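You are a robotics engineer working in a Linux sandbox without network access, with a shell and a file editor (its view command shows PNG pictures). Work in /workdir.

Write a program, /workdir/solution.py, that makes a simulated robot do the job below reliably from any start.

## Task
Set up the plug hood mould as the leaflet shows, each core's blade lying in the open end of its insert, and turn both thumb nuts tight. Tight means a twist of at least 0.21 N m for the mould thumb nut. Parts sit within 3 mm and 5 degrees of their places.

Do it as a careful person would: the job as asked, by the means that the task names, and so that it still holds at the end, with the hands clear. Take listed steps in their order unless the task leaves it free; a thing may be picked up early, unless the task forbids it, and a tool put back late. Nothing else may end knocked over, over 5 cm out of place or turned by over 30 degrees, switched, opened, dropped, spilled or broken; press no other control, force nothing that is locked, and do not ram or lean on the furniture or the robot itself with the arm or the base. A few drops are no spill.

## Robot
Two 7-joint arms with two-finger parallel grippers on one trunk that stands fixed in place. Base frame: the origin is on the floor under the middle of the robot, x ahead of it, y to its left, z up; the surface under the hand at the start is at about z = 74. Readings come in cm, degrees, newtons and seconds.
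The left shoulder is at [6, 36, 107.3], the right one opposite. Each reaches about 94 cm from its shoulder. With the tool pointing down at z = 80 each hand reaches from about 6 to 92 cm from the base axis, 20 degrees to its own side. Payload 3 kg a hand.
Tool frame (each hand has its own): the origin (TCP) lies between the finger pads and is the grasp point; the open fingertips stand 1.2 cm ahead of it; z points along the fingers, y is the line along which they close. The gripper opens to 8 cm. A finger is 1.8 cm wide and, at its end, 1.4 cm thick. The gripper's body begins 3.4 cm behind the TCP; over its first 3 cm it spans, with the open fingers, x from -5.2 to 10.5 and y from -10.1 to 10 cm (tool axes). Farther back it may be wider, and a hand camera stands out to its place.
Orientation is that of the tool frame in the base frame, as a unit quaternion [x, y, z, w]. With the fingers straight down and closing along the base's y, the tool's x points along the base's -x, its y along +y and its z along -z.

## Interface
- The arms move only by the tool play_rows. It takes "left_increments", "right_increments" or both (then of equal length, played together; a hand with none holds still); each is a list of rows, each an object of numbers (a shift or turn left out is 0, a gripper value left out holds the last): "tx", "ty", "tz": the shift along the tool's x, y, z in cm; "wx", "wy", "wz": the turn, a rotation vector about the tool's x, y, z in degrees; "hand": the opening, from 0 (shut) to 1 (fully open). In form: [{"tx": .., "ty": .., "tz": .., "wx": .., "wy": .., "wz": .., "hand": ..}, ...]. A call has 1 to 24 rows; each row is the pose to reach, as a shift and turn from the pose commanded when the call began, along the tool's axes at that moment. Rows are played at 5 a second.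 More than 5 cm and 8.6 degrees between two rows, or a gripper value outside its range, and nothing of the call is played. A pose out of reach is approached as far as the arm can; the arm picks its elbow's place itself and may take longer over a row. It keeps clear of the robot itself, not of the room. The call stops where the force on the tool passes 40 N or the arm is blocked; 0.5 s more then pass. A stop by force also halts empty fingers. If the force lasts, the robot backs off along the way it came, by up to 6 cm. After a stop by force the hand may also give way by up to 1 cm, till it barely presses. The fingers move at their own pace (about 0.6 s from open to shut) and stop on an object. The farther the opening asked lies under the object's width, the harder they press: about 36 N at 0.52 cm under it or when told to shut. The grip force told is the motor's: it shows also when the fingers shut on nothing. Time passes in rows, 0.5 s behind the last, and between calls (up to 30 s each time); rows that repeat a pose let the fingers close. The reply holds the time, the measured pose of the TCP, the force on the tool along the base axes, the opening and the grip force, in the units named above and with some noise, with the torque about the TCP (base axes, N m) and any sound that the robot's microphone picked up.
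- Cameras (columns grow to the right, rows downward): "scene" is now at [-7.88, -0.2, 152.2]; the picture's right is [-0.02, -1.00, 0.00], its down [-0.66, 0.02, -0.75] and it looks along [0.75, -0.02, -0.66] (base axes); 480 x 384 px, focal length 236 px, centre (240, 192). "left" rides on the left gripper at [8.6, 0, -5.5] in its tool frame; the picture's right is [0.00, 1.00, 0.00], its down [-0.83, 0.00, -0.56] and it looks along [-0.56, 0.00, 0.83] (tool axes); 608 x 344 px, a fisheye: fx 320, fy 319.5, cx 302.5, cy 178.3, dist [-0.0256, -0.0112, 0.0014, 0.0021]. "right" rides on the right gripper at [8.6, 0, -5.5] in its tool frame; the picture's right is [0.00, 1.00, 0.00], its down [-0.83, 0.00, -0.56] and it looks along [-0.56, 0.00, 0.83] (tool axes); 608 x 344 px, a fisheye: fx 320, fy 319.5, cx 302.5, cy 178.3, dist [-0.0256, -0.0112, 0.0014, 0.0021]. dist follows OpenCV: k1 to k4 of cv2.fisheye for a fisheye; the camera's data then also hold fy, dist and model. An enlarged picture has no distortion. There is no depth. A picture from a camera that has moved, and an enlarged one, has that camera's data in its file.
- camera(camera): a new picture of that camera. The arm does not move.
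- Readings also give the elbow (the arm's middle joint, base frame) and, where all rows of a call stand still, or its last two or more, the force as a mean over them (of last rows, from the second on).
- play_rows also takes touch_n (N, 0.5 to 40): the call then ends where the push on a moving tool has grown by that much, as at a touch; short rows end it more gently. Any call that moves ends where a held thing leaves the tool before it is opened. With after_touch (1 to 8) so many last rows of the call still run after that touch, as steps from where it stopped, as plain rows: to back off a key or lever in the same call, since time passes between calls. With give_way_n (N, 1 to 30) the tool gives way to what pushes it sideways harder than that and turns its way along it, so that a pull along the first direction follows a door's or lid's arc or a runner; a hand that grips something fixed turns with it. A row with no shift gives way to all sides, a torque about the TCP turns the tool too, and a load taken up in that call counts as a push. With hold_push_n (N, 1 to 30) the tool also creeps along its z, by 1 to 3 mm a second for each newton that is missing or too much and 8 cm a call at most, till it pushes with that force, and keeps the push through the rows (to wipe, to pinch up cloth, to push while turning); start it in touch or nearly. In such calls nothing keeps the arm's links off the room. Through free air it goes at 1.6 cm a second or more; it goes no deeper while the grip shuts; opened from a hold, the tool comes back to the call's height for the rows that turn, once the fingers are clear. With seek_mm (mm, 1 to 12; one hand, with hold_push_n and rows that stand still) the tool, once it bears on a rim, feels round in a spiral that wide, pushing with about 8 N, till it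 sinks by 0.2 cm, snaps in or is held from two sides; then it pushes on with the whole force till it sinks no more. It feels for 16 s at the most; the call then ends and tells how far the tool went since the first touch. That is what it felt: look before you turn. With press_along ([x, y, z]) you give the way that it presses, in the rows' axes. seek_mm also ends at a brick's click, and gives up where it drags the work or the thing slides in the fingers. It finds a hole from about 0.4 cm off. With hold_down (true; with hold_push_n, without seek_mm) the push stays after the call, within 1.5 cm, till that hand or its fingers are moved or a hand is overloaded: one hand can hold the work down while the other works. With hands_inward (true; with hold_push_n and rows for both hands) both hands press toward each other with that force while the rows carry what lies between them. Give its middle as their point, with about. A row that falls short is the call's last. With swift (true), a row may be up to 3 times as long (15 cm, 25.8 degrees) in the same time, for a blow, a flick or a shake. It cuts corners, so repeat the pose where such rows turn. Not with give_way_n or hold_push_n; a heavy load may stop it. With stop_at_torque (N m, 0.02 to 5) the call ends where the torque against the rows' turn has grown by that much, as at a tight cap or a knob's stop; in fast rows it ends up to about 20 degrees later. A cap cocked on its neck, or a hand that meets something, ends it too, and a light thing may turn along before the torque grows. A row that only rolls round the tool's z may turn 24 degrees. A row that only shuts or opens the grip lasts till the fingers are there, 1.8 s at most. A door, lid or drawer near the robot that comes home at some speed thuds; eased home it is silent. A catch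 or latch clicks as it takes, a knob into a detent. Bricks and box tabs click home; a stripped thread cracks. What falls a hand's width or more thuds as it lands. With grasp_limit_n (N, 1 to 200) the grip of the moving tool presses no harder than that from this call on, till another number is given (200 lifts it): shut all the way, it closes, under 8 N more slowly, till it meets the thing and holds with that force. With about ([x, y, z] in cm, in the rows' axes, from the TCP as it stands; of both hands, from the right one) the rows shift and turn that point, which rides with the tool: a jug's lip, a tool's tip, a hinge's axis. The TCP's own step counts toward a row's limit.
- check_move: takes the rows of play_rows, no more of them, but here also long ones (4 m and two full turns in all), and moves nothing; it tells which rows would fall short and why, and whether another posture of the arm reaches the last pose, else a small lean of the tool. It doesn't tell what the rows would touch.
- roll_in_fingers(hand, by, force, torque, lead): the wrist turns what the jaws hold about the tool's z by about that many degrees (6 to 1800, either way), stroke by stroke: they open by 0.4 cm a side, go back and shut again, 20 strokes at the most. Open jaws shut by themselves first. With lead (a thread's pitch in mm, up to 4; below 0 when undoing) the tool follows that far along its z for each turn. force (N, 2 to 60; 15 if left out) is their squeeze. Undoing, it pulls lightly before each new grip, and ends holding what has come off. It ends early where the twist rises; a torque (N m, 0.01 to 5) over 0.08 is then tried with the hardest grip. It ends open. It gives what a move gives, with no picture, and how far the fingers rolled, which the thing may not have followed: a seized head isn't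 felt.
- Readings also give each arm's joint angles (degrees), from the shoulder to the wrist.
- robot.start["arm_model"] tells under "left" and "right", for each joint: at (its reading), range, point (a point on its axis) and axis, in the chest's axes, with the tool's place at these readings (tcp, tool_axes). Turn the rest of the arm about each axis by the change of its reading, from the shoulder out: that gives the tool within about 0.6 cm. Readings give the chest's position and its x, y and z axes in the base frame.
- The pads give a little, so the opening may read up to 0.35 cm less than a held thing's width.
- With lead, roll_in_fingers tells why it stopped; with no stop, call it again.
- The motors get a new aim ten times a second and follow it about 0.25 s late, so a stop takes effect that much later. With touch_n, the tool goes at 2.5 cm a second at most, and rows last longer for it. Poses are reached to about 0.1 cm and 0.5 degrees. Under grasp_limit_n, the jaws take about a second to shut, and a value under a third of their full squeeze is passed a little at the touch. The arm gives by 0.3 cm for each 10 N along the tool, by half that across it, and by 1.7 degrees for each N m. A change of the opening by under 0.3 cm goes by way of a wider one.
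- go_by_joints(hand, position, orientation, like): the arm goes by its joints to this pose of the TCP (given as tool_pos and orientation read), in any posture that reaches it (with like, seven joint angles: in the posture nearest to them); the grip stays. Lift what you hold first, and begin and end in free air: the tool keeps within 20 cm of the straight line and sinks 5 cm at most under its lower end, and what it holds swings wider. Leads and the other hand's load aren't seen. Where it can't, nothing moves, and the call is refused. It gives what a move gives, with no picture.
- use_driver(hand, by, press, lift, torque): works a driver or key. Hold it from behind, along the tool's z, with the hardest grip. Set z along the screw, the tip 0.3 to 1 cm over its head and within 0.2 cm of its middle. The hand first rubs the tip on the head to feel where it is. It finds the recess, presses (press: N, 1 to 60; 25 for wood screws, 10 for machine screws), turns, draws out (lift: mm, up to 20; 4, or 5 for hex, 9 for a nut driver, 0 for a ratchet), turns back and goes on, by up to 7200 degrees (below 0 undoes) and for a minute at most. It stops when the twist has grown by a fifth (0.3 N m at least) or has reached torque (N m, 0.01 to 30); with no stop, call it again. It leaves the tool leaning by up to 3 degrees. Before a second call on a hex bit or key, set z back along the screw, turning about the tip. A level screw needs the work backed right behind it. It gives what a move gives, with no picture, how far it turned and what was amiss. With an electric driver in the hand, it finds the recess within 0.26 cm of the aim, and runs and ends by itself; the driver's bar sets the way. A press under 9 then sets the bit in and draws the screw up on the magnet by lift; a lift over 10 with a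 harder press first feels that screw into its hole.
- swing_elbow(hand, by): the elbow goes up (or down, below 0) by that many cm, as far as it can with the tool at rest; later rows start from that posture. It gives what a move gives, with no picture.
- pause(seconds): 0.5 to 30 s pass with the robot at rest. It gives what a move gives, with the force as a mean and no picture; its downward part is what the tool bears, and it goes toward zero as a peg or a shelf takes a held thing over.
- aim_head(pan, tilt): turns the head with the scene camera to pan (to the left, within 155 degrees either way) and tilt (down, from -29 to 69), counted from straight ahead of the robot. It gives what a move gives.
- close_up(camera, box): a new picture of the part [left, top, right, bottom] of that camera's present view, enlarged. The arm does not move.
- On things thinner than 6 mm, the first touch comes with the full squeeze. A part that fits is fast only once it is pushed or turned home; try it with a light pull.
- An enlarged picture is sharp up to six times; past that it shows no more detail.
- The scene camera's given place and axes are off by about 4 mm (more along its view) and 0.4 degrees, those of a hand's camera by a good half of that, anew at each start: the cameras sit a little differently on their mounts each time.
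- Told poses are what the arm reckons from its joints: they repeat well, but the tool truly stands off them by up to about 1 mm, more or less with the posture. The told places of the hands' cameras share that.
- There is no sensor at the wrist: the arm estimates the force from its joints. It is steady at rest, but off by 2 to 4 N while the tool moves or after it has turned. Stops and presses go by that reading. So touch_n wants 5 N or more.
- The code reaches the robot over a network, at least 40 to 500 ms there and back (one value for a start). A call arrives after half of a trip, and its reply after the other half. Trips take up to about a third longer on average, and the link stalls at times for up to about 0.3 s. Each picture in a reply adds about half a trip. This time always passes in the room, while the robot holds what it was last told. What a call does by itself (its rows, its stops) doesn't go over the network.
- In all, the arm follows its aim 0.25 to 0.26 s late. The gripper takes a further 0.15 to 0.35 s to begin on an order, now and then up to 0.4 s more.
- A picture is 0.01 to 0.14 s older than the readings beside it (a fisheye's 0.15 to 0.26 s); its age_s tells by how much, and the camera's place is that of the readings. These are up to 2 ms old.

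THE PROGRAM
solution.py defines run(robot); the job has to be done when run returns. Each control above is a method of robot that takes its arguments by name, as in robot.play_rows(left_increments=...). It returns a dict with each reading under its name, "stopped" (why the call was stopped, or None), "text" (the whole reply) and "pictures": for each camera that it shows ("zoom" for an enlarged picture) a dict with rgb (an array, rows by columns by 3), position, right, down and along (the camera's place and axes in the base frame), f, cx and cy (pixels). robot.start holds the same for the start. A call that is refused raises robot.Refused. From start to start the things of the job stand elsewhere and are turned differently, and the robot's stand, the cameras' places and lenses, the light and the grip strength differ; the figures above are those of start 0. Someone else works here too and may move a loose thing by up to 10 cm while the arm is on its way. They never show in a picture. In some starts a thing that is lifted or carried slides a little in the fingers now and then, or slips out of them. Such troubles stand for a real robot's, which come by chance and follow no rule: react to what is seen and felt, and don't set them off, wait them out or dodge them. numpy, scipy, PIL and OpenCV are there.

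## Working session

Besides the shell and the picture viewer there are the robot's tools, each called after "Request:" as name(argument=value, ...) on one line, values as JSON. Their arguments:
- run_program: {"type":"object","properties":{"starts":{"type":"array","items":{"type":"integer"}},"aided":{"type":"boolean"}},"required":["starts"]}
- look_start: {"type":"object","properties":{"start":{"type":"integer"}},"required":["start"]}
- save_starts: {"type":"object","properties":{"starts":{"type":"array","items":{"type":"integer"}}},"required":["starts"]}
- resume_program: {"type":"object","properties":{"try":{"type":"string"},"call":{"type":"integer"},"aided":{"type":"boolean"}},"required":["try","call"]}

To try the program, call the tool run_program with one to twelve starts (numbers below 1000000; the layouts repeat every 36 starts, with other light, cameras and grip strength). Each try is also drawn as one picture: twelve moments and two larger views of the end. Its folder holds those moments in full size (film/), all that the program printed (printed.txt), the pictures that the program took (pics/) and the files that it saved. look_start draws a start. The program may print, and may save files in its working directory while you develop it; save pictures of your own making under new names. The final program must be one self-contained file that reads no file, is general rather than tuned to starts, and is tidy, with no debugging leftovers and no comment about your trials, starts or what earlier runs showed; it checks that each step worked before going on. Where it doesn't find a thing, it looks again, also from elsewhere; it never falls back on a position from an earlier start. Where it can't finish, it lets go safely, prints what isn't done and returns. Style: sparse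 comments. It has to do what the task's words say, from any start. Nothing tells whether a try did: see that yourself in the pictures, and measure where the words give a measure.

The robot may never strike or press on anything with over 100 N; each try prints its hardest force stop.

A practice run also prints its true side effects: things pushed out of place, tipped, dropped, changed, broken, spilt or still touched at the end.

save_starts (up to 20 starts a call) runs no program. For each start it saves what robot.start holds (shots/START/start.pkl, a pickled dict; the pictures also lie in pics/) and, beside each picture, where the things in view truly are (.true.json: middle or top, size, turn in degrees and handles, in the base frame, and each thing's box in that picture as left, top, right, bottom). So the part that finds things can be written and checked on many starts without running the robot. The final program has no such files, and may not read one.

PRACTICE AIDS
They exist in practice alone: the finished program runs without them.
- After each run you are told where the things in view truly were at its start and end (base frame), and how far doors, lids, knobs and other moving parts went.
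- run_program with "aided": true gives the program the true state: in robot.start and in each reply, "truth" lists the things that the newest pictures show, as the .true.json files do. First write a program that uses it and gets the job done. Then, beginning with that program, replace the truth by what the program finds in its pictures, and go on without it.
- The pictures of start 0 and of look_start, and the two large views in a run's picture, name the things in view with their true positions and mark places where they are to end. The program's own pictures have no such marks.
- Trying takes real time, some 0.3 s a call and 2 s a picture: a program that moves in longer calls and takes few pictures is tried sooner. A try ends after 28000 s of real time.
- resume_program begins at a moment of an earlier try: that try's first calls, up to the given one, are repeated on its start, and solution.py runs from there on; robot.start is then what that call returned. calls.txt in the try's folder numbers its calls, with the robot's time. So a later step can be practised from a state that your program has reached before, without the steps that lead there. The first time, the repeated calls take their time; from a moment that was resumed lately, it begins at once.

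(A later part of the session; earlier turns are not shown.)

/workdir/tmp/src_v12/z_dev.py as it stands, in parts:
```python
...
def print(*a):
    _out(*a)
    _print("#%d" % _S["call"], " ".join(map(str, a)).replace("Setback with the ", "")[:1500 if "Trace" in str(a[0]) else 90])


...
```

View /workdir/runs/036_start281/film.png

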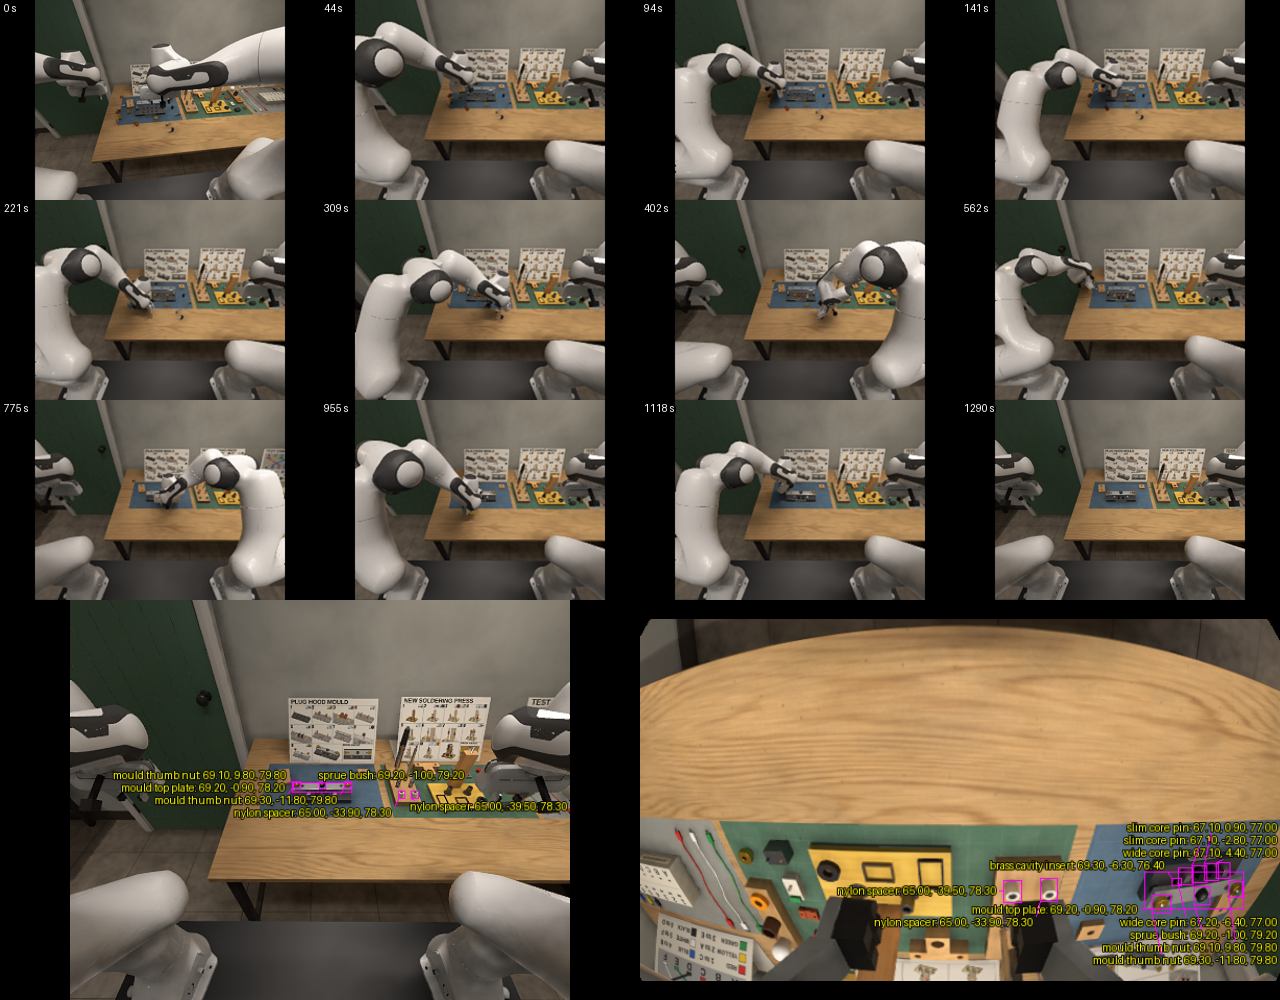

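```bash
cd /workdir; cat > tmp/chk36.py <<'P'
import glob,cv2,numpy as np,pickle,collections,re
ims=[]
for s in range(270,282):
    f=sorted(glob.glob(f'runs/036_start{s}/pics/*_zoom.png'),key=lambda f:int(f.split('/')[-1].split('_')[0]))[-1]
    im=cv2.imread(f); im=cv2.resize((255*(im/255.)**.75).astype(np.uint8),(320,270)); cv2.putText(im,str(s),(4,16),0,.6,(0,255,255),2); ims.append(im)
cv2.imwrite('tmp/end36.png',np.vstack([np.hstack(ims[i:i+4]) for i in (0,4,8)]))
C=collections.Counter()
for d in sorted(glob.glob('runs/02[4-7]_*'))+sorted(glob.glob('runs/032_*')):
    try: log=pickle.load(open(d+'/log.pkl','rb'))[1]
    except Exception as e: continue
    for i,l in enumerate(log):
        st=l[2].get('stopped') or ''
        if l[0]=='roll_in_fingers': C[re.sub(r'[\d.]+','#',st)[:150]]+=1; last=l
        elif st and 'touch_n' not in l[1] and 'left the tool' not in st:
            rows=l[1].get('left_increments') or l[1].get('right_increments') or []
            print(d[5:],i+1,l[0],len(rows),rows[-1].get('hand') if rows else '',st[:90])
print(C); print(last[2]['text'][:700])
P
python3 tmp/chk36.py
```

```text
024_start169 94 play_rows 1 0.65 stopped in row 1 (left hand): the force on the tool passed its limit at 40 N (the readings
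024_start195 58 play_rows 1 0.65 stopped in row 1 (left hand): the force on the tool passed its limit at 40 N (the readings
025_start210 429 play_rows 16 0.0 stopped in row 13 (left hand): the force on the tool passed its limit at 40 N (the reading
026_start213 80 play_rows 1 0.65 stopped in row 1 (left hand): the force on the tool passed its limit at 40 N (the readings
026_start216 118 play_rows 1 0.65 stopped in row 1 (left hand): the force on the tool passed its limit at 40 N (the readings
026_start219 43 play_rows 1 0.65 stopped in row 1 (left hand): the force on the tool passed its limit at 40 N (the readings
026_start222 87 play_rows 1 0.65 stopped in row 1 (left hand): the force on the tool passed its limit at 40 N (the readings
027_start232 88 play_rows 1 0.65 stopped in row 1 (left hand): the force on the tool passed its limit at 40 N (the readings
Counter({'': 156, 'the twist at the wrist rose to the torque asked for': 109})
time_s: 1805.5
left_tool_pos: [64.38, 9.86, 80.87]
left_orientation: [0.573, 0.819, 0.001, -0.002]
left_contact_force: [-0.7, -0.1, 0.6]
left_mean force: [-0.85, -0.33, 0.81]
left_wrist_torque: [-0.05, -0.05, -0.1]
left_gripper_width: 4.47
left_gripper_force: 0.1
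left_joint angles: [-0.2, 41.0, 25.8, 105.0, -26.6, 40.2, -29.2]
left_elbow: [32.31, 32.51, 126.31]
right_tool_pos: [35.85, -48.02, 106.02]
right_orientation: [0.001, 1.0, 0.001, 0.003]
right_contact_force: [0.5, 0.8, 1.1]
right_mean force: [0.58, 0.6, 1.29]
right_wrist_torque: [0.22, 0.11, -0.39]
right_gripper_width: 3.85
right_gripper_force: 0.0
right_joint angles: [-8.5, -42.4, -12.8, 157.8, -9.3, 63.9, -13.8]
right_elbow: [-9.51
```

View /workdir/tmp/end36.png

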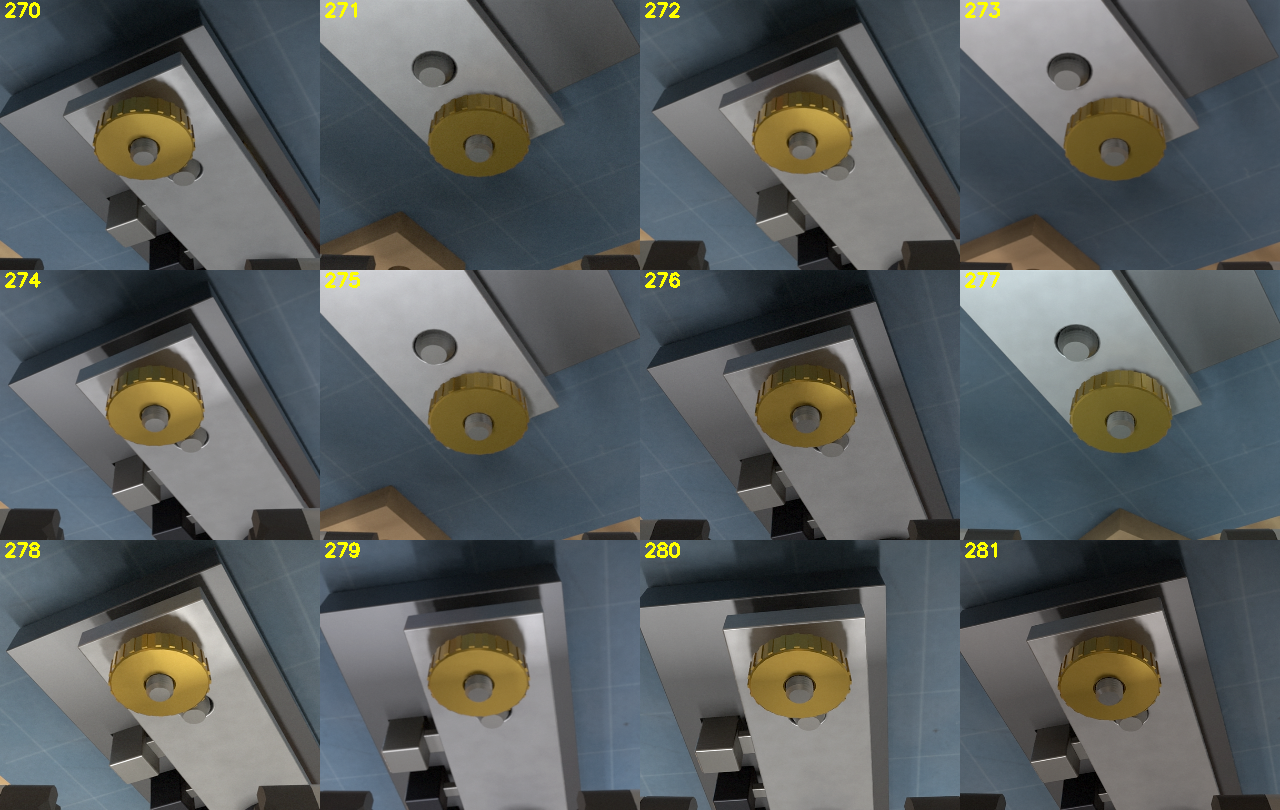

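```bash
cd /workdir; cmp solution.py tmp/sol_036.py && echo same; grep -n "#" solution.py | grep -v "# -----" | sed 's/^\([0-9]*\):.*#/\1 #/' ; grep -n -i "open(\|pickle\|imwrite\|truth\|note(\|sleep" solution.py
```

```text
same
283 # The ways in which each part can come to rest; upright comes first.
289 # tops that a part may land on
502 # from close by, the shape tells more
725 # its plain top would also fit its ribbed underside
796 # from the measured pose to the commanded one, from which rows count
804 # the arm is straight before the elbow reaches its stop
971 # the pose on the bolster, and from how far above it the part is guided
972 # the tool in the part's frame, and its further slant while it closes
973 # way: seat, shift, drag or push
985 # Two opposite faces of a part: a frame between them with y across, the width, their extent in x and z, the best point.
988 # from this cost on, a part is rather drawn along the bench than lifted
1017 # room for the fingers, the hand and the arm
1033 # a grip askew only serves to move a standing part
1050 # the part may or may not square itself to slanted pads
1110 # for each one with the present part: the arm at work and the pose it was bound for
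1230 # a lying part is stood up most easily with its top toward the robot
1283 # pushed so high up, it would tip over
1354 # let go aslant, it sinks onto its underside
1427 # the held part, posed in the tool's frame
1634 # it mirrors the mat and is faint, but two sightings agree
1722 # the plate itself may block the view
1748 # a nut slides down its stud to this height above the plate, where the thread takes
1749 # high enough for the fingertips to pass over the guide pin
1757 # the move in hand, and the attempts at putting its part down again
1758 # a nut that is on its stud but not tight yet: the arm, its final pose, and how far it has to go
2000 # one of them may have been the part after all
```

Request:
run_program(starts=[294,295,296,297,298,299,300,301,302,303,304,305], aided=false)

```text
start 294: the program ran to its end; ended at 894 s after 392 calls; force stops 0; side effects: none; picture: runs/037_start294/film.png
truly, at the start (base frame, cm): brass cavity insert middle [58.0, 21.3, 75.0], turned -147.0 degrees; wide core pin middle [52.5, -30.9, 75.6], turned -75.0 degrees; copper cavity insert middle [67.1, 17.8, 75.0], turned 23.0 degrees; slim core pin middle [53.4, -25.8, 75.6], turned -80.0 degrees; copper cavity insert middle [47.7, -0.4, 75.0], turned -156.0 degrees; slim core pin middle [39.0, -30.9, 75.6], turned 161.0 degrees; brass cavity insert middle [66.6, 10.8, 75.0], turned 176.0 degrees; wide core pin middle [62.8, -30.2, 75.6], turned 29.0 degrees; guide pin middle [68.7, 5.4, 76.1], turned 8.0 degrees; guide pin middle [61.7, 4.7, 76.1], turned 160.0 degrees; mould top plate middle [73.5, -13.2, 74.8], turned -88.0 degrees; sprue bush middle [74.1, -37.9, 75.4], turned 179.0 degrees; mould thumb nut middle [82.1, -11.4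, 74.8], turned 174.0 degrees; mould thumb nut middle [81.4, -0.5, 74.8], turned 127.0 degrees; guide rod middle [72.5, -43.9, 84.2], turned -90.0 degrees; press iron middle [80.0, -46.7, 87.8], turned -90.0 degrees
truly, at the end (base frame, cm): brass cavity insert middle [64.3, -16.4, 76.4], turned -90.0 degrees; wide core pin middle [62.2, -16.4, 77.0], turned -90.0 degrees; copper cavity insert middle [64.3, -9.1, 76.4], turned -90.0 degrees; slim core pin middle [62.2, -12.8, 77.0], turned -90.0 degrees; copper cavity insert middle [64.3, -12.8, 76.4], turned -90.0 degrees; slim core pin middle [62.2, -9.2, 77.0], turned -89.0 degrees; brass cavity insert middle [64.3, -5.6, 76.4], turned -89.0 degrees; wide core pin middle [62.1, -5.5, 77.0], turned -90.0 degrees; guide pin middle [64.3, -19.2, 77.5], turned -68.0 degrees; guide pin middle [64.3, -2.8, 77.5], turned 160.0 degrees; mould top plate middle [64.3, -11.1, 78.2], turned -90.0 degrees; sprue bush middle [64.3, -11.1, 79.2], turned -46.0 degrees; mould thumb nut middle [64.3, -21.8, 79.8], turned 116.0 degrees; mould thumb nut middle [64.3, -0.2, 79.8], turned 39.0 degrees; nylon spacer middle [60.0, -49.5, 78.3], turned -90.0 degrees; nylon spacer middle [60.0, -43.9, 78.3], turned -90.0 degrees
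The mould is set up and both thumb nuts are tight.

start 295: the program ran to its end; ended at 774 s after 360 calls; force stops 0; side effects: none; picture: runs/037_start295/film.png
truly, at the start (base frame, cm): brass cavity insert middle [56.9, 19.6, 75.0], turned -114.0 degrees; wide core pin middle [54.7, -29.8, 75.6], turned -115.0 degrees; copper cavity insert middle [64.6, 15.3, 75.0], turned -109.0 degrees; slim core pin middle [86.6, -31.1, 75.6], turned 65.0 degrees; copper cavity insert middle [50.4, 6.6, 75.0], turned -86.0 degrees; slim core pin middle [67.9, -32.0, 75.6], turned 40.0 degrees; brass cavity insert middle [53.9, 11.5, 75.0], turned -86.0 degrees; wide core pin middle [48.7, -14.0, 75.6], turned -43.0 degrees; guide pin middle [79.9, -18.8, 76.1], turned -39.0 degrees; guide pin middle [80.6, -12.2, 76.1], turned -20.0 degrees; mould top plate middle [72.7, -7.6, 74.8], turned -93.0 degrees; sprue bush middle [83.3, -25.5, 75.2], turned -122.0 degrees; mould thumb nut middle [80.8, -3.5, 74.8], turned 176.0 degrees; mould thumb nut middle [63.8, -24.1, 74.8], turned -175.0 degrees; nylon spacer middle [60.0, -38.9, 78.3], turned -90.0 degrees; nylon spacer middle [60.0, -44.5, 78.3], turned -90.0 degrees
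truly, at the end (base frame, cm): brass cavity insert middle [64.2, -11.3, 76.4], turned -90.0 degrees; wide core pin middle [62.2, -0.5, 77.0], turned -90.0 degrees; copper cavity insert middle [64.2, -4.1, 76.4], turned -90.0 degrees; slim core pin middle [62.1, -4.2, 77.0], turned -90.0 degrees; copper cavity insert middle [64.3, -7.7, 76.4], turned -90.0 degrees; slim core pin middle [62.1, -7.8, 77.0], turned -90.0 degrees; brass cavity insert middle [64.3, -0.5, 76.4], turned -90.0 degrees; wide core pin middle [62.1, -11.4, 77.0], turned -90.0 degrees; guide pin middle [64.3, -14.1, 77.5], turned -114.0 degrees; guide pin middle [64.3, 2.2, 77.5], turned 71.0 degrees; mould top plate middle [64.3, -6.0, 78.2], turned -90.0 degrees; sprue bush middle [64.3, -6.0, 79.2], turned -122.0 degrees; mould thumb nut middle [64.3, 4.8, 79.8], turned 167.0 degrees; mould thumb nut middle [64.3, -16.8, 79.8], turned 160.0 degrees; nylon spacer middle [60.0, -44.5, 78.3], turned -90.0 degrees; nylon spacer middle [60.0, -38.9, 78.3], turned -90.0 degrees
Setback with the thumb nut: the thumb nut is not where it was seen
The mould is set up and both thumb nuts are tight.

start 296: the program ran to its end; ended at 1006 s after 423 calls; force stops 0; side effects: none; picture: runs/037_start296/film.png
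truly, at the start (base frame, cm): brass cavity insert middle [52.3, 14.3, 75.0], turned -90.0 degrees; wide core pin middle [51.5, -9.8, 75.6], turned -37.0 degrees; copper cavity insert middle [74.1, 19.0, 75.0], turned -83.0 degrees; slim core pin middle [50.7, -0.4, 75.6], turned 70.0 degrees; copper cavity insert middle [61.1, 11.9, 75.0], turned 70.0 degrees; slim core pin middle [53.1, -20.6, 75.6], turned -65.0 degrees; brass cavity insert middle [70.6, 11.4, 75.0], turned 42.0 degrees; wide core pin middle [59.1, -12.6, 75.6], turned -3.0 degrees; guide pin middle [64.2, -22.8, 76.1], turned -115.0 degrees; guide pin middle [86.1, 6.3, 76.1], turned 16.0 degrees; mould top plate middle [80.0, -6.0, 74.8], turned -90.0 degrees; sprue bush middle [76.2, -28.8, 75.2], turned -23.0 degrees; mould thumb nut middle [85.4, 22.1, 74.8], turned 91.0 degrees; mould thumb nut middle [87.8, -8.4, 74.8], turned -161.0 degrees; mould bolster middle [68.0, -6.0, 77.6], turned -90.0 degrees; nylon spacer middle [65.0, -38.9, 78.3], turned -90.0 degrees
truly, at the end (base frame, cm): brass cavity insert middle [69.3, -11.4, 76.4], turned -90.0 degrees; wide core pin middle [67.2, -11.4, 77.0], turned -90.0 degrees; copper cavity insert middle [69.3, -7.8, 76.4], turned -90.0 degrees; slim core pin middle [67.2, -4.2, 77.0], turned -90.0 degrees; copper cavity insert middle [69.3, -4.2, 76.4], turned -90.0 degrees; slim core pin middle [67.2, -7.8, 77.0], turned -90.0 degrees; brass cavity insert middle [69.3, -0.6, 76.4], turned -90.0 degrees; wide core pin middle [67.2, -0.6, 77.0], turned -90.0 degrees; guide pin middle [69.2, -14.2, 77.5], turned 169.0 degrees; guide pin middle [69.2, 2.2, 77.5], turned 121.0 degrees; mould top plate middle [69.2, -6.0, 78.2], turned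 -90.0 degrees; sprue bush middle [69.1, -6.1, 79.2], turned -19.0 degrees; mould thumb nut middle [69.3, -16.8, 79.8], turned 109.0 degrees; mould thumb nut middle [69.3, 4.8, 79.8], turned 99.0 degrees; nylon spacer middle [65.0, -44.5, 78.3], turned -90.0 degrees; nylon spacer middle [65.0, -38.9, 78.3], turned -90.0 degrees
Setback with the sprue bush: the sprue bush is not where it was seen
The mould is set up and both thumb nuts are tight.

start 297: the program ran to its end; ended at 750 s after 334 calls; force stops 0; side effects: none; picture: runs/037_start297/film.png
truly, at the start (base frame, cm): brass cavity insert middle [50.4, 18.1, 75.0], turned -84.0 degrees; wide core pin middle [59.1, -26.1, 75.6], turned -31.0 degrees; copper cavity insert middle [61.7, 21.4, 75.0], turned -97.0 degrees; slim core pin middle [67.1, -26.2, 75.6], turned -122.0 degrees; copper cavity insert middle [52.3, 9.8, 75.0], turned 93.0 degrees; slim core pin middle [82.3, 5.2, 75.6], turned -117.0 degrees; brass cavity insert middle [65.0, 9.9, 75.0], turned -89.0 degrees; wide core pin middle [74.1, -9.0, 75.6], turned 13.0 degrees; guide pin middle [72.1, -2.7, 76.1], turned 34.0 degrees; guide pin middle [75.7, 21.1, 76.1], turned 176.0 degrees; mould top plate middle [46.2, -5.2, 74.8], turned 59.0 degrees; sprue bush middle [82.9, -4.7, 75.2], turned 172.0 degrees; mould thumb nut middle [72.1, 6.1, 74.8], turned 147.0 degrees; mould thumb nut middle [77.3, -18.2, 74.8], turned -106.0 degrees; nylon spacer middle [60.0, -38.9, 78.3], turned -90.0 degrees; guide rod middle [72.5, -38.9, 84.2], turned -90.0 degrees
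truly, at the end (base frame, cm): brass cavity insert middle [64.3, -0.6, 76.4], turned -90.0 degrees; wide core pin middle [62.1, -11.4, 77.0], turned -90.0 degrees; copper cavity insert middle [64.3, -7.8, 76.4], turned -90.0 degrees; slim core pin middle [62.1, -7.8, 77.0], turned -90.0 degrees; copper cavity insert middle [64.3, -4.2, 76.4], turned -90.0 degrees; slim core pin middle [62.2, -4.1, 77.0], turned -90.0 degrees; brass cavity insert middle [64.3, -11.4, 76.4], turned -90.0 degrees; wide core pin middle [62.2, -0.5, 77.0], turned -90.0 degrees; guide pin middle [64.3, 2.2, 77.5], turned 124.0 degrees; guide pin middle [64.2, -14.2, 77.5], turned 83.0 degrees; mould top plate middle [64.2, -5.9, 78.2], turned 90.0 degrees; sprue bush middle [64.2, -6.0, 79.2], turned 170.0 degrees; mould thumb nut middle [64.3, 4.8, 79.8], turned 120.0 degrees; mould thumb nut middle [64.2, -16.8, 79.8], turned -121.0 degrees; nylon spacer middle [60.0, -44.5, 78.3], turned -90.0 degrees; nylon spacer middle [60.0, -38.9, 78.3], turned -90.0 degrees
The mould is set up and both thumb nuts are tight.

start 298: the program ran to its end; ended at 839 s after 348 calls; force stops 0; side effects: none; picture: runs/037_start298/film.png
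truly, at the start (base frame, cm): brass cavity insert middle [53.1, 7.1, 75.0], turned -59.0 degrees; wide core pin middle [55.1, -31.1, 75.6], turned 133.0 degrees; copper cavity insert middle [64.3, 18.9, 75.0], turned -103.0 degrees; slim core pin middle [62.5, -29.9, 75.6], turned 79.0 degrees; copper cavity insert middle [59.1, 10.6, 75.0], turned -103.0 degrees; slim core pin middle [48.8, -13.6, 75.6], turned -168.0 degrees; brass cavity insert middle [66.4, 12.3, 75.0], turned -105.0 degrees; wide core pin middle [71.3, -27.8, 75.6], turned 165.0 degrees; guide pin middle [53.5, -7.0, 76.1], turned 120.0 degrees; guide pin middle [52.9, 2.4, 76.1], turned 59.0 degrees; mould top plate middle [72.7, -6.9, 74.8], turned -89.0 degrees; sprue bush middle [79.7, -31.6, 75.2], turned 32.0 degrees; mould thumb nut middle [72.2, 25.1, 74.8], turned 42.0 degrees; mould thumb nut middle [80.0, -19.0, 74.8], turned -163.0 degrees; guide rod middle [72.5, -38.9, 84.2], turned -90.0 degrees; return spring middle [66.0, -38.9, 79.0], turned -90.0 degrees
truly, at the end (base frame, cm): brass cavity insert middle [64.3, -0.6, 76.4], turned -90.0 degrees; wide core pin middle [62.2, -0.6, 77.0], turned -90.0 degrees; copper cavity insert middle [64.3, -4.2, 76.4], turned -90.0 degrees; slim core pin middle [62.2, -4.2, 77.0], turned -90.0 degrees; copper cavity insert middle [64.3, -7.8, 76.4], turned -89.0 degrees; slim core pin middle [62.2, -7.7, 77.0], turned -90.0 degrees; brass cavity insert middle [64.3, -11.4, 76.4], turned -90.0 degrees; wide core pin middle [62.2, -11.4, 77.0], turned -90.0 degrees; guide pin middle [64.3, -14.2, 77.5], turned 44.0 degrees; guide pin middle [64.2, 2.2, 77.5], turned 149.0 degrees; mould top plate middle [64.2, -5.9, 78.2], turned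 -90.0 degrees; sprue bush middle [64.2, -5.9, 79.2], turned 47.0 degrees; mould thumb nut middle [64.2, 4.8, 79.8], turned -27.0 degrees; mould thumb nut middle [64.3, -16.8, 79.8], turned 171.0 degrees; nylon spacer middle [60.0, -44.5, 78.3], turned -90.0 degrees; nylon spacer middle [60.0, -38.9, 78.3], turned -90.0 degrees
Setback with the copper insert: the copper insert is not where it was seen
The mould is set up and both thumb nuts are tight.

start 299: the program ran to its end; ended at 809 s after 368 calls; force stops 0; side effects: none; picture: runs/037_start299/film.png
truly, at the start (base frame, cm): brass cavity insert middle [65.9, 29.1, 75.0], turned -163.0 degrees; wide core pin middle [41.1, -1.3, 75.6], turned 88.0 degrees; copper cavity insert middle [63.4, 22.2, 75.0], turned -96.0 degrees; slim core pin middle [54.1, -7.5, 75.6], turned 17.0 degrees; copper cavity insert middle [49.6, 19.2, 75.0], turned -133.0 degrees; slim core pin middle [64.2, -24.2, 75.6], turned -179.0 degrees; brass cavity insert middle [66.8, 16.0, 75.0], turned -120.0 degrees; wide core pin middle [50.9, 0.5, 75.6], turned 45.0 degrees; guide pin middle [82.6, 28.4, 76.1], turned 100.0 degrees; guide pin middle [70.3, 2.4, 76.1], turned 49.0 degrees; mould top plate middle [75.0, -1.0, 74.8], turned -90.0 degrees; sprue bush middle [84.3, -14.7, 75.2], turned 7.0 degrees; mould thumb nut middle [83.4, -9.1, 74.8], turned 57.0 degrees; mould thumb nut middle [83.2, 5.3, 74.8], turned 46.0 degrees; guide rod middle [72.5, -33.9, 84.2], turned -90.0 degrees; press iron middle [80.0, -36.7, 87.8], turned -90.0 degrees
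truly, at the end (base frame, cm): brass cavity insert middle [64.3, 4.4, 76.4], turned -90.0 degrees; wide core pin middle [62.2, 4.4, 77.0], turned -90.0 degrees; copper cavity insert middle [64.3, -2.8, 76.4], turned -90.0 degrees; slim core pin middle [62.2, -2.8, 77.0], turned -90.0 degrees; copper cavity insert middle [64.3, 0.8, 76.4], turned -90.0 degrees; slim core pin middle [62.2, 0.8, 77.0], turned -90.0 degrees; brass cavity insert middle [64.3, -6.4, 76.4], turned -90.0 degrees; wide core pin middle [62.2, -6.4, 77.0], turned -90.0 degrees; guide pin middle [64.3, 7.2, 77.5], turned 70.0 degrees; guide pin middle [64.3, -9.2, 77.5], turned -41.0 degrees; mould top plate middle [64.2, -1.1, 78.2], turned -90.0 degrees; sprue bush middle [64.2, -1.1, 79.2], turned 7.0 degrees; mould thumb nut middle [64.3, -11.8, 79.8], turned 44.0 degrees; mould thumb nut middle [64.3, 9.8, 79.8], turned -12.0 degrees; nylon spacer middle [60.0, -39.5, 78.3], turned -90.0 degrees; nylon spacer middle [60.0, -33.9, 78.3], turned -90.0 degrees
The mould is set up and both thumb nuts are tight.

start 300: the program ran to its end; ended at 896 s after 374 calls; force stops 0; side effects: none; picture: runs/037_start300/film.png
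truly, at the start (base frame, cm): brass cavity insert middle [55.3, 6.5, 75.0], turned -86.0 degrees; wide core pin middle [52.9, 1.4, 75.6], turned 113.0 degrees; copper cavity insert middle [67.2, 12.7, 75.0], turned -89.0 degrees; slim core pin middle [42.5, -1.5, 75.6], turned -24.0 degrees; copper cavity insert middle [50.0, -7.4, 75.0], turned -62.0 degrees; slim core pin middle [38.5, -32.5, 75.6], turned 122.0 degrees; brass cavity insert middle [63.7, 7.3, 75.0], turned -97.0 degrees; wide core pin middle [69.9, -31.0, 75.6], turned 77.0 degrees; guide pin middle [48.5, -3.2, 76.1], turned -166.0 degrees; guide pin middle [85.6, -13.1, 76.1], turned -162.0 degrees; mould top plate middle [72.2, -12.6, 74.8], turned -93.0 degrees; sprue bush middle [47.0, -25.0, 75.2], turned 102.0 degrees; mould thumb nut middle [80.9, -5.2, 74.8], turned 180.0 degrees; mould thumb nut middle [78.5, -21.6, 74.8], turned -85.0 degrees; mould bolster middle [63.0, -11.0, 77.6], turned -90.0 degrees; nylon spacer middle [60.0, -43.9, 78.3], turned -90.0 degrees
truly, at the end (base frame, cm): brass cavity insert middle [64.3, -16.4, 76.4], turned -90.0 degrees; wide core pin middle [62.2, -16.4, 77.0], turned -90.0 degrees; copper cavity insert middle [64.3, -12.8, 76.4], turned -90.0 degrees; slim core pin middle [62.2, -12.8, 77.0], turned -90.0 degrees; copper cavity insert middle [64.3, -9.2, 76.4], turned -90.0 degrees; slim core pin middle [62.2, -9.2, 77.0], turned -90.0 degrees; brass cavity insert middle [64.3, -5.6, 76.4], turned -90.0 degrees; wide core pin middle [62.2, -5.6, 77.0], turned -90.0 degrees; guide pin middle [64.3, -19.2, 77.5], turned -60.0 degrees; guide pin middle [64.3, -2.8, 77.5], turned -87.0 degrees; mould top plate middle [64.3, -11.0, 78.2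], turned -90.0 degrees; sprue bush middle [64.2, -11.0, 79.2], turned 92.0 degrees; mould thumb nut middle [64.3, -0.2, 79.8], turned 166.0 degrees; mould thumb nut middle [64.3, -21.8, 79.8], turned -68.0 degrees; nylon spacer middle [60.0, -49.5, 78.3], turned -90.0 degrees; nylon spacer middle [60.0, -43.9, 78.3], turned -90.0 degrees
Setback with the sprue bush: the sprue bush is not in the fingers
The mould is set up and both thumb nuts are tight.

start 301: the program ran to its end; ended at 1274 s after 530 calls; force stops 0; side effects: none; picture: runs/037_start301/film.png
truly, at the start (base frame, cm): brass cavity insert middle [66.4, 12.1, 75.0], turned -76.0 degrees; wide core pin middle [80.0, -19.2, 75.6], turned -174.0 degrees; copper cavity insert middle [66.4, 16.6, 75.0], turned -94.0 degrees; slim core pin middle [47.4, -7.9, 75.6], turned 88.0 degrees; copper cavity insert middle [50.0, 2.2, 75.0], turned -105.0 degrees; slim core pin middle [63.3, -35.6, 75.6], turned -68.0 degrees; brass cavity insert middle [59.3, 5.5, 75.0], turned -88.0 degrees; wide core pin middle [88.3, -37.0, 75.6], turned 59.0 degrees; guide pin middle [50.0, -11.5, 76.1], turned 115.0 degrees; guide pin middle [81.3, -5.9, 76.1], turned -11.0 degrees; mould top plate middle [74.0, -11.2, 74.8], turned -91.0 degrees; sprue bush middle [51.2, -24.6, 75.2], turned -178.0 degrees; mould thumb nut middle [83.6, 21.5, 74.8], turned 51.0 degrees; mould thumb nut middle [80.9, 0.4, 74.8], turned -148.0 degrees; mould bolster middle [63.0, -11.0, 77.6], turned -90.0 degrees; nylon spacer middle [60.0, -43.9, 78.3], turned -90.0 degrees
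truly, at the end (base frame, cm): brass cavity insert middle [64.3, -5.6, 76.4], turned -90.0 degrees; wide core pin middle [62.2, -16.4, 77.0], turned -90.0 degrees; copper cavity insert middle [64.3, -12.7, 76.4], turned -90.0 degrees; slim core pin middle [62.1, -9.2, 77.0], turned -90.0 degrees; copper cavity insert middle [64.3, -9.2, 76.4], turned -90.0 degrees; slim core pin middle [62.2, -12.8, 77.0], turned -90.0 degrees; brass cavity insert middle [64.3, -16.4, 76.4], turned -89.0 degrees; wide core pin middle [62.2, -5.5, 77.0], turned -90.0 degrees; guide pin middle [64.3, -19.2, 77.5], turned 40.0 degrees; guide pin middle [64.3, -2.8, 77.5], turned 65.0 degrees; mould top plate middle [64.3, -11.1, 78.2], turned -90.0 degrees; sprue bush middle [64.3, -11.1, 79.2], turned -177.0 degrees; mould thumb nut middle [64.3, -21.8, 79.8], turned 35.0 degrees; mould thumb nut middle [64.3, -0.2, 79.8], turned -162.0 degrees; nylon spacer middle [60.0, -49.5, 78.3], turned -90.0 degrees; nylon spacer middle [60.0, -43.9, 78.3], turned -90.0 degrees
Setback with the copper insert: stopped in row 11 (right hand): the held thing left the tool; the commanded pose is now the measured one
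Setback with the wide core: stopped in row 12 (right hand): the held thing left the tool; the commanded pose is now the measured one
The mould is set up and both thumb nuts are tight.

start 302: the program ran to its end; ended at 791 s after 368 calls; force stops 0; side effects: none; picture: runs/037_start302/film.png
truly, at the start (base frame, cm): brass cavity insert middle [58.4, 14.4, 75.0], turned -109.0 degrees; wide core pin middle [55.1, -7.8, 75.6], turned 21.0 degrees; copper cavity insert middle [65.7, 11.9, 75.0], turned -94.0 degrees; slim core pin middle [46.7, -10.5, 75.6], turned 90.0 degrees; copper cavity insert middle [50.1, 2.1, 75.0], turned -54.0 degrees; slim core pin middle [84.6, -12.7, 75.6], turned 4.0 degrees; brass cavity insert middle [57.9, 8.7, 75.0], turned -79.0 degrees; wide core pin middle [70.3, -8.8, 75.6], turned 166.0 degrees; guide pin middle [81.9, -5.5, 76.1], turned 46.0 degrees; guide pin middle [66.0, 5.8, 76.1], turned -166.0 degrees; mould top plate middle [76.4, -11.1, 74.8], turned -87.0 degrees; sprue bush middle [72.1, -27.6, 75.2], turned -46.0 degrees; mould thumb nut middle [83.9, 1.7, 74.8], turned -71.0 degrees; mould thumb nut middle [50.9, -22.1, 74.8], turned -31.0 degrees; guide rod middle [72.5, -43.9, 84.2], turned -90.0 degrees; press iron middle [80.0, -46.7, 87.8], turned -90.0 degrees
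truly, at the end (base frame, cm): brass cavity insert middle [64.3, -16.5, 76.4], turned -90.0 degrees; wide core pin middle [62.2, -5.7, 77.0], turned -90.0 degrees; copper cavity insert middle [64.3, -12.8, 76.4], turned -89.0 degrees; slim core pin middle [62.2, -12.8, 77.0], turned -90.0 degrees; copper cavity insert middle [64.3, -9.3, 76.4], turned -90.0 degrees; slim core pin middle [62.2, -9.2, 77.0], turned -90.0 degrees; brass cavity insert middle [64.3, -5.6, 76.4], turned -90.0 degrees; wide core pin middle [62.2, -16.5, 77.0], turned -90.0 degrees; guide pin middle [64.3, -2.8, 77.5], turned 120.0 degrees; guide pin middle [64.3, -19.2, 77.5], turned 28.0 degrees; mould top plate middle [64.4, -11.0, 78.2], turned -90.0 degrees; sprue bush middle [64.4, -11.0, 79.2], turned -46.0 degrees; mould thumb nut middle [64.3, -0.2, 79.8], turned -53.0 degrees; mould thumb nut middle [64.3, -21.8, 79.8], turned -75.0 degrees; nylon spacer middle [60.0, -49.5, 78.3], turned -90.0 degrees; nylon spacer middle [60.0, -43.9, 78.3], turned -90.0 degrees
The mould is set up and both thumb nuts are tight.

start 303: the program ran to its end; ended at 785 s after 349 calls; force stops 0; side effects: none; picture: runs/037_start303/film.png
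truly, at the start (base frame, cm): brass cavity insert middle [48.3, 17.6, 75.0], turned -49.0 degrees; wide core pin middle [41.0, -10.9, 75.6], turned 21.0 degrees; copper cavity insert middle [64.1, 23.0, 75.0], turned -69.0 degrees; slim core pin middle [81.5, -12.8, 75.6], turned -110.0 degrees; copper cavity insert middle [56.4, 17.1, 75.0], turned -95.0 degrees; slim core pin middle [48.3, 5.0, 75.6], turned -163.0 degrees; brass cavity insert middle [69.0, 18.1, 75.0], turned -98.0 degrees; wide core pin middle [54.1, 10.2, 75.6], turned -36.0 degrees; guide pin middle [63.9, 15.2, 76.1], turned -70.0 degrees; guide pin middle [70.2, 7.4, 76.1], turned -4.0 degrees; mould top plate middle [75.0, -1.0, 74.8], turned -90.0 degrees; sprue bush middle [50.6, -17.0, 75.2], turned 148.0 degrees; mould thumb nut middle [81.9, -1.0, 74.8], turned -49.0 degrees; mould thumb nut middle [50.8, -11.1, 74.8], turned -27.0 degrees; nylon spacer middle [60.0, -33.9, 78.3], turned -90.0 degrees; return spring middle [66.0, -33.9, 79.0], turned -90.0 degrees
truly, at the end (base frame, cm): brass cavity insert middle [64.3, -6.3, 76.4], turned -90.0 degrees; wide core pin middle [62.2, 4.4, 77.0], turned -90.0 degrees; copper cavity insert middle [64.3, 0.8, 76.4], turned -90.0 degrees; slim core pin middle [62.1, 0.8, 77.0], turned -90.0 degrees; copper cavity insert middle [64.3, -2.7, 76.4], turned -90.0 degrees; slim core pin middle [62.2, -2.8, 77.0], turned -90.0 degrees; brass cavity insert middle [64.3, 4.5, 76.4], turned -90.0 degrees; wide core pin middle [62.2, -6.4, 77.0], turned -90.0 degrees; guide pin middle [64.3, -9.2, 77.5], turned -116.0 degrees; guide pin middle [64.3, 7.2, 77.5], turned 84.0 degrees; mould top plate middle [64.3, -1.1, 78.2], turned -90.0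 degrees; sprue bush middle [64.3, -1.1, 79.2], turned 148.0 degrees; mould thumb nut middle [64.3, 9.8, 79.8], turned -59.0 degrees; mould thumb nut middle [64.3, -11.8, 79.8], turned -55.0 degrees; nylon spacer middle [60.0, -39.5, 78.3], turned -90.0 degrees; nylon spacer middle [60.0, -33.9, 78.3], turned -90.0 degrees
Setback with the guide pin: no guide pin is within reach
The mould is set up and both thumb nuts are tight.

start 304: the program ran to its end; ended at 828 s after 376 calls; force stops 1, the hardest at 40 N; side effects: none; picture: runs/037_start304/film.png
truly, at the start (base frame, cm): brass cavity insert middle [61.4, 19.4, 75.0], turned -57.0 degrees; wide core pin middle [69.4, -29.6, 75.6], turned 172.0 degrees; copper cavity insert middle [70.8, 21.6, 75.0], turned -84.0 degrees; slim core pin middle [52.8, -26.5, 75.6], turned -85.0 degrees; copper cavity insert middle [50.6, 5.4, 75.0], turned -85.0 degrees; slim core pin middle [88.5, -32.2, 75.6], turned -171.0 degrees; brass cavity insert middle [72.9, 11.3, 75.0], turned -69.0 degrees; wide core pin middle [54.1, -2.5, 75.6], turned 164.0 degrees; guide pin middle [58.3, -4.3, 76.1], turned 46.0 degrees; guide pin middle [57.5, 10.9, 76.1], turned 58.0 degrees; mould top plate middle [79.8, -6.2, 74.8], turned -93.0 degrees; sprue bush middle [86.7, 6.4, 75.2], turned -1.0 degrees; mould thumb nut middle [87.1, -1.8, 74.8], turned -112.0 degrees; mould thumb nut middle [74.2, -22.5, 74.8], turned -92.0 degrees; nylon spacer middle [65.0, -38.9, 78.3], turned -90.0 degrees; mould bolster middle [68.0, -6.0, 77.6], turned -90.0 degrees
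truly, at the end (base frame, cm): brass cavity insert middle [69.3, -11.4, 76.4], turned -90.0 degrees; wide core pin middle [67.2, -0.6, 77.0], turned -90.0 degrees; copper cavity insert middle [69.3, -4.2, 76.4], turned -90.0 degrees; slim core pin middle [67.2, -7.8, 77.0], turned -90.0 degrees; copper cavity insert middle [69.3, -7.8, 76.4], turned -90.0 degrees; slim core pin middle [67.2, -4.2, 77.0], turned -90.0 degrees; brass cavity insert middle [69.3, -0.6, 76.4], turned -90.0 degrees; wide core pin middle [67.1, -11.4, 77.0], turned -90.0 degrees; guide pin middle [69.3, 2.2, 77.5], turned 137.0 degrees; guide pin middle [69.3, -14.2, 77.5], turned 164.0 degrees; mould top plate middle [69.4, -6.1, 78.2], turned -90.0 degrees; sprue bush middle [69.4, -6.1, 79.2], turned -1.0 degrees; mould thumb nut middle [69.3, 4.8, 79.8], turned 120.0 degrees; mould thumb nut middle [69.3, -16.8, 79.8], turned -147.0 degrees; nylon spacer middle [65.0, -44.5, 78.3], turned -90.0 degrees; nylon spacer middle [65.0, -38.9, 78.3], turned -90.0 degrees
The mould is set up and both thumb nuts are tight.

start 305: the program ran to its end; ended at 752 s after 338 calls; force stops 0; side effects: none; picture: runs/037_start305/film.png
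truly, at the start (base frame, cm): brass cavity insert middle [58.8, 18.5, 75.0], turned -82.0 degrees; wide core pin middle [65.6, -21.3, 75.6], turned -19.0 degrees; copper cavity insert middle [66.0, 22.4, 75.0], turned -89.0 degrees; slim core pin middle [49.8, -8.2, 75.6], turned -42.0 degrees; copper cavity insert middle [46.6, 13.3, 75.0], turned -75.0 degrees; slim core pin middle [51.3, 0.1, 75.6], turned -56.0 degrees; brass cavity insert middle [65.2, 15.6, 75.0], turned -66.0 degrees; wide core pin middle [81.8, -13.1, 75.6], turned 177.0 degrees; guide pin middle [44.0, 4.6, 76.1], turned 69.0 degrees; guide pin middle [80.4, -0.6, 76.1], turned -136.0 degrees; mould top plate middle [74.9, 1.1, 74.8], turned 94.0 degrees; sprue bush middle [71.0, -25.3, 75.2], turned 12.0 degrees; mould thumb nut middle [82.4, 7.8, 74.8], turned -76.0 degrees; mould thumb nut middle [72.2, -15.0, 74.8], turned -1.0 degrees; nylon spacer middle [60.0, -33.9, 78.3], turned -90.0 degrees; guide rod middle [72.5, -33.9, 84.2], turned -90.0 degrees
truly, at the end (base frame, cm): brass cavity insert middle [64.3, -6.4, 76.4], turned -90.0 degrees; wide core pin middle [62.1, -6.4, 77.0], turned -90.0 degrees; copper cavity insert middle [64.3, -2.8, 76.4], turned -90.0 degrees; slim core pin middle [62.1, -2.8, 77.0], turned -90.0 degrees; copper cavity insert middle [64.3, 0.8, 76.4], turned -90.0 degrees; slim core pin middle [62.1, 0.8, 77.0], turned -90.0 degrees; brass cavity insert middle [64.3, 4.4, 76.4], turned -90.0 degrees; wide core pin middle [62.2, 4.4, 77.0], turned -90.0 degrees; guide pin middle [64.3, -9.2, 77.5], turned -6.0 degrees; guide pin middle [64.3, 7.2, 77.5], turned -61.0 degrees; mould top plate middle [64.3, -1.0, 78.2], turned 90.0 degrees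; sprue bush middle [64.2, -0.9, 79.2], turned 29.0 degrees; mould thumb nut middle [64.3, 9.8, 79.8], turned -147.0 degrees; mould thumb nut middle [64.3, -11.8, 79.8], turned -29.0 degrees; nylon spacer middle [60.0, -39.5, 78.3], turned -90.0 degrees; nylon spacer middle [60.0, -33.9, 78.3], turned -90.0 degrees
The mould is set up and both thumb nuts are tight.
```

```bash
cd /workdir; cmp solution.py tmp/sol_036.py && echo same
cat > tmp/ends.py <<'P'
import glob,cv2,sys,numpy as np
ims=[]
for d in sorted(glob.glob(f'runs/{sys.argv[1]}_start*')):
    f=sorted(glob.glob(d+'/pics/*_zoom.png'),key=lambda f:int(f.split('/')[-1].split('_')[0]))[-1]
    im=cv2.imread(f); im=cv2.resize((255*(im/255.)**.75).astype(np.uint8),(280,236)); cv2.putText(im,d[-3:],(4,16),0,.6,(0,255,255),2); ims.append(im)
cv2.imwrite(f'tmp/end{sys.argv[1]}.png',np.vstack([np.hstack(ims[i:i+4]) for i in (0,4,8)]))
P
python3 tmp/ends.py 037
```

```text
same
```

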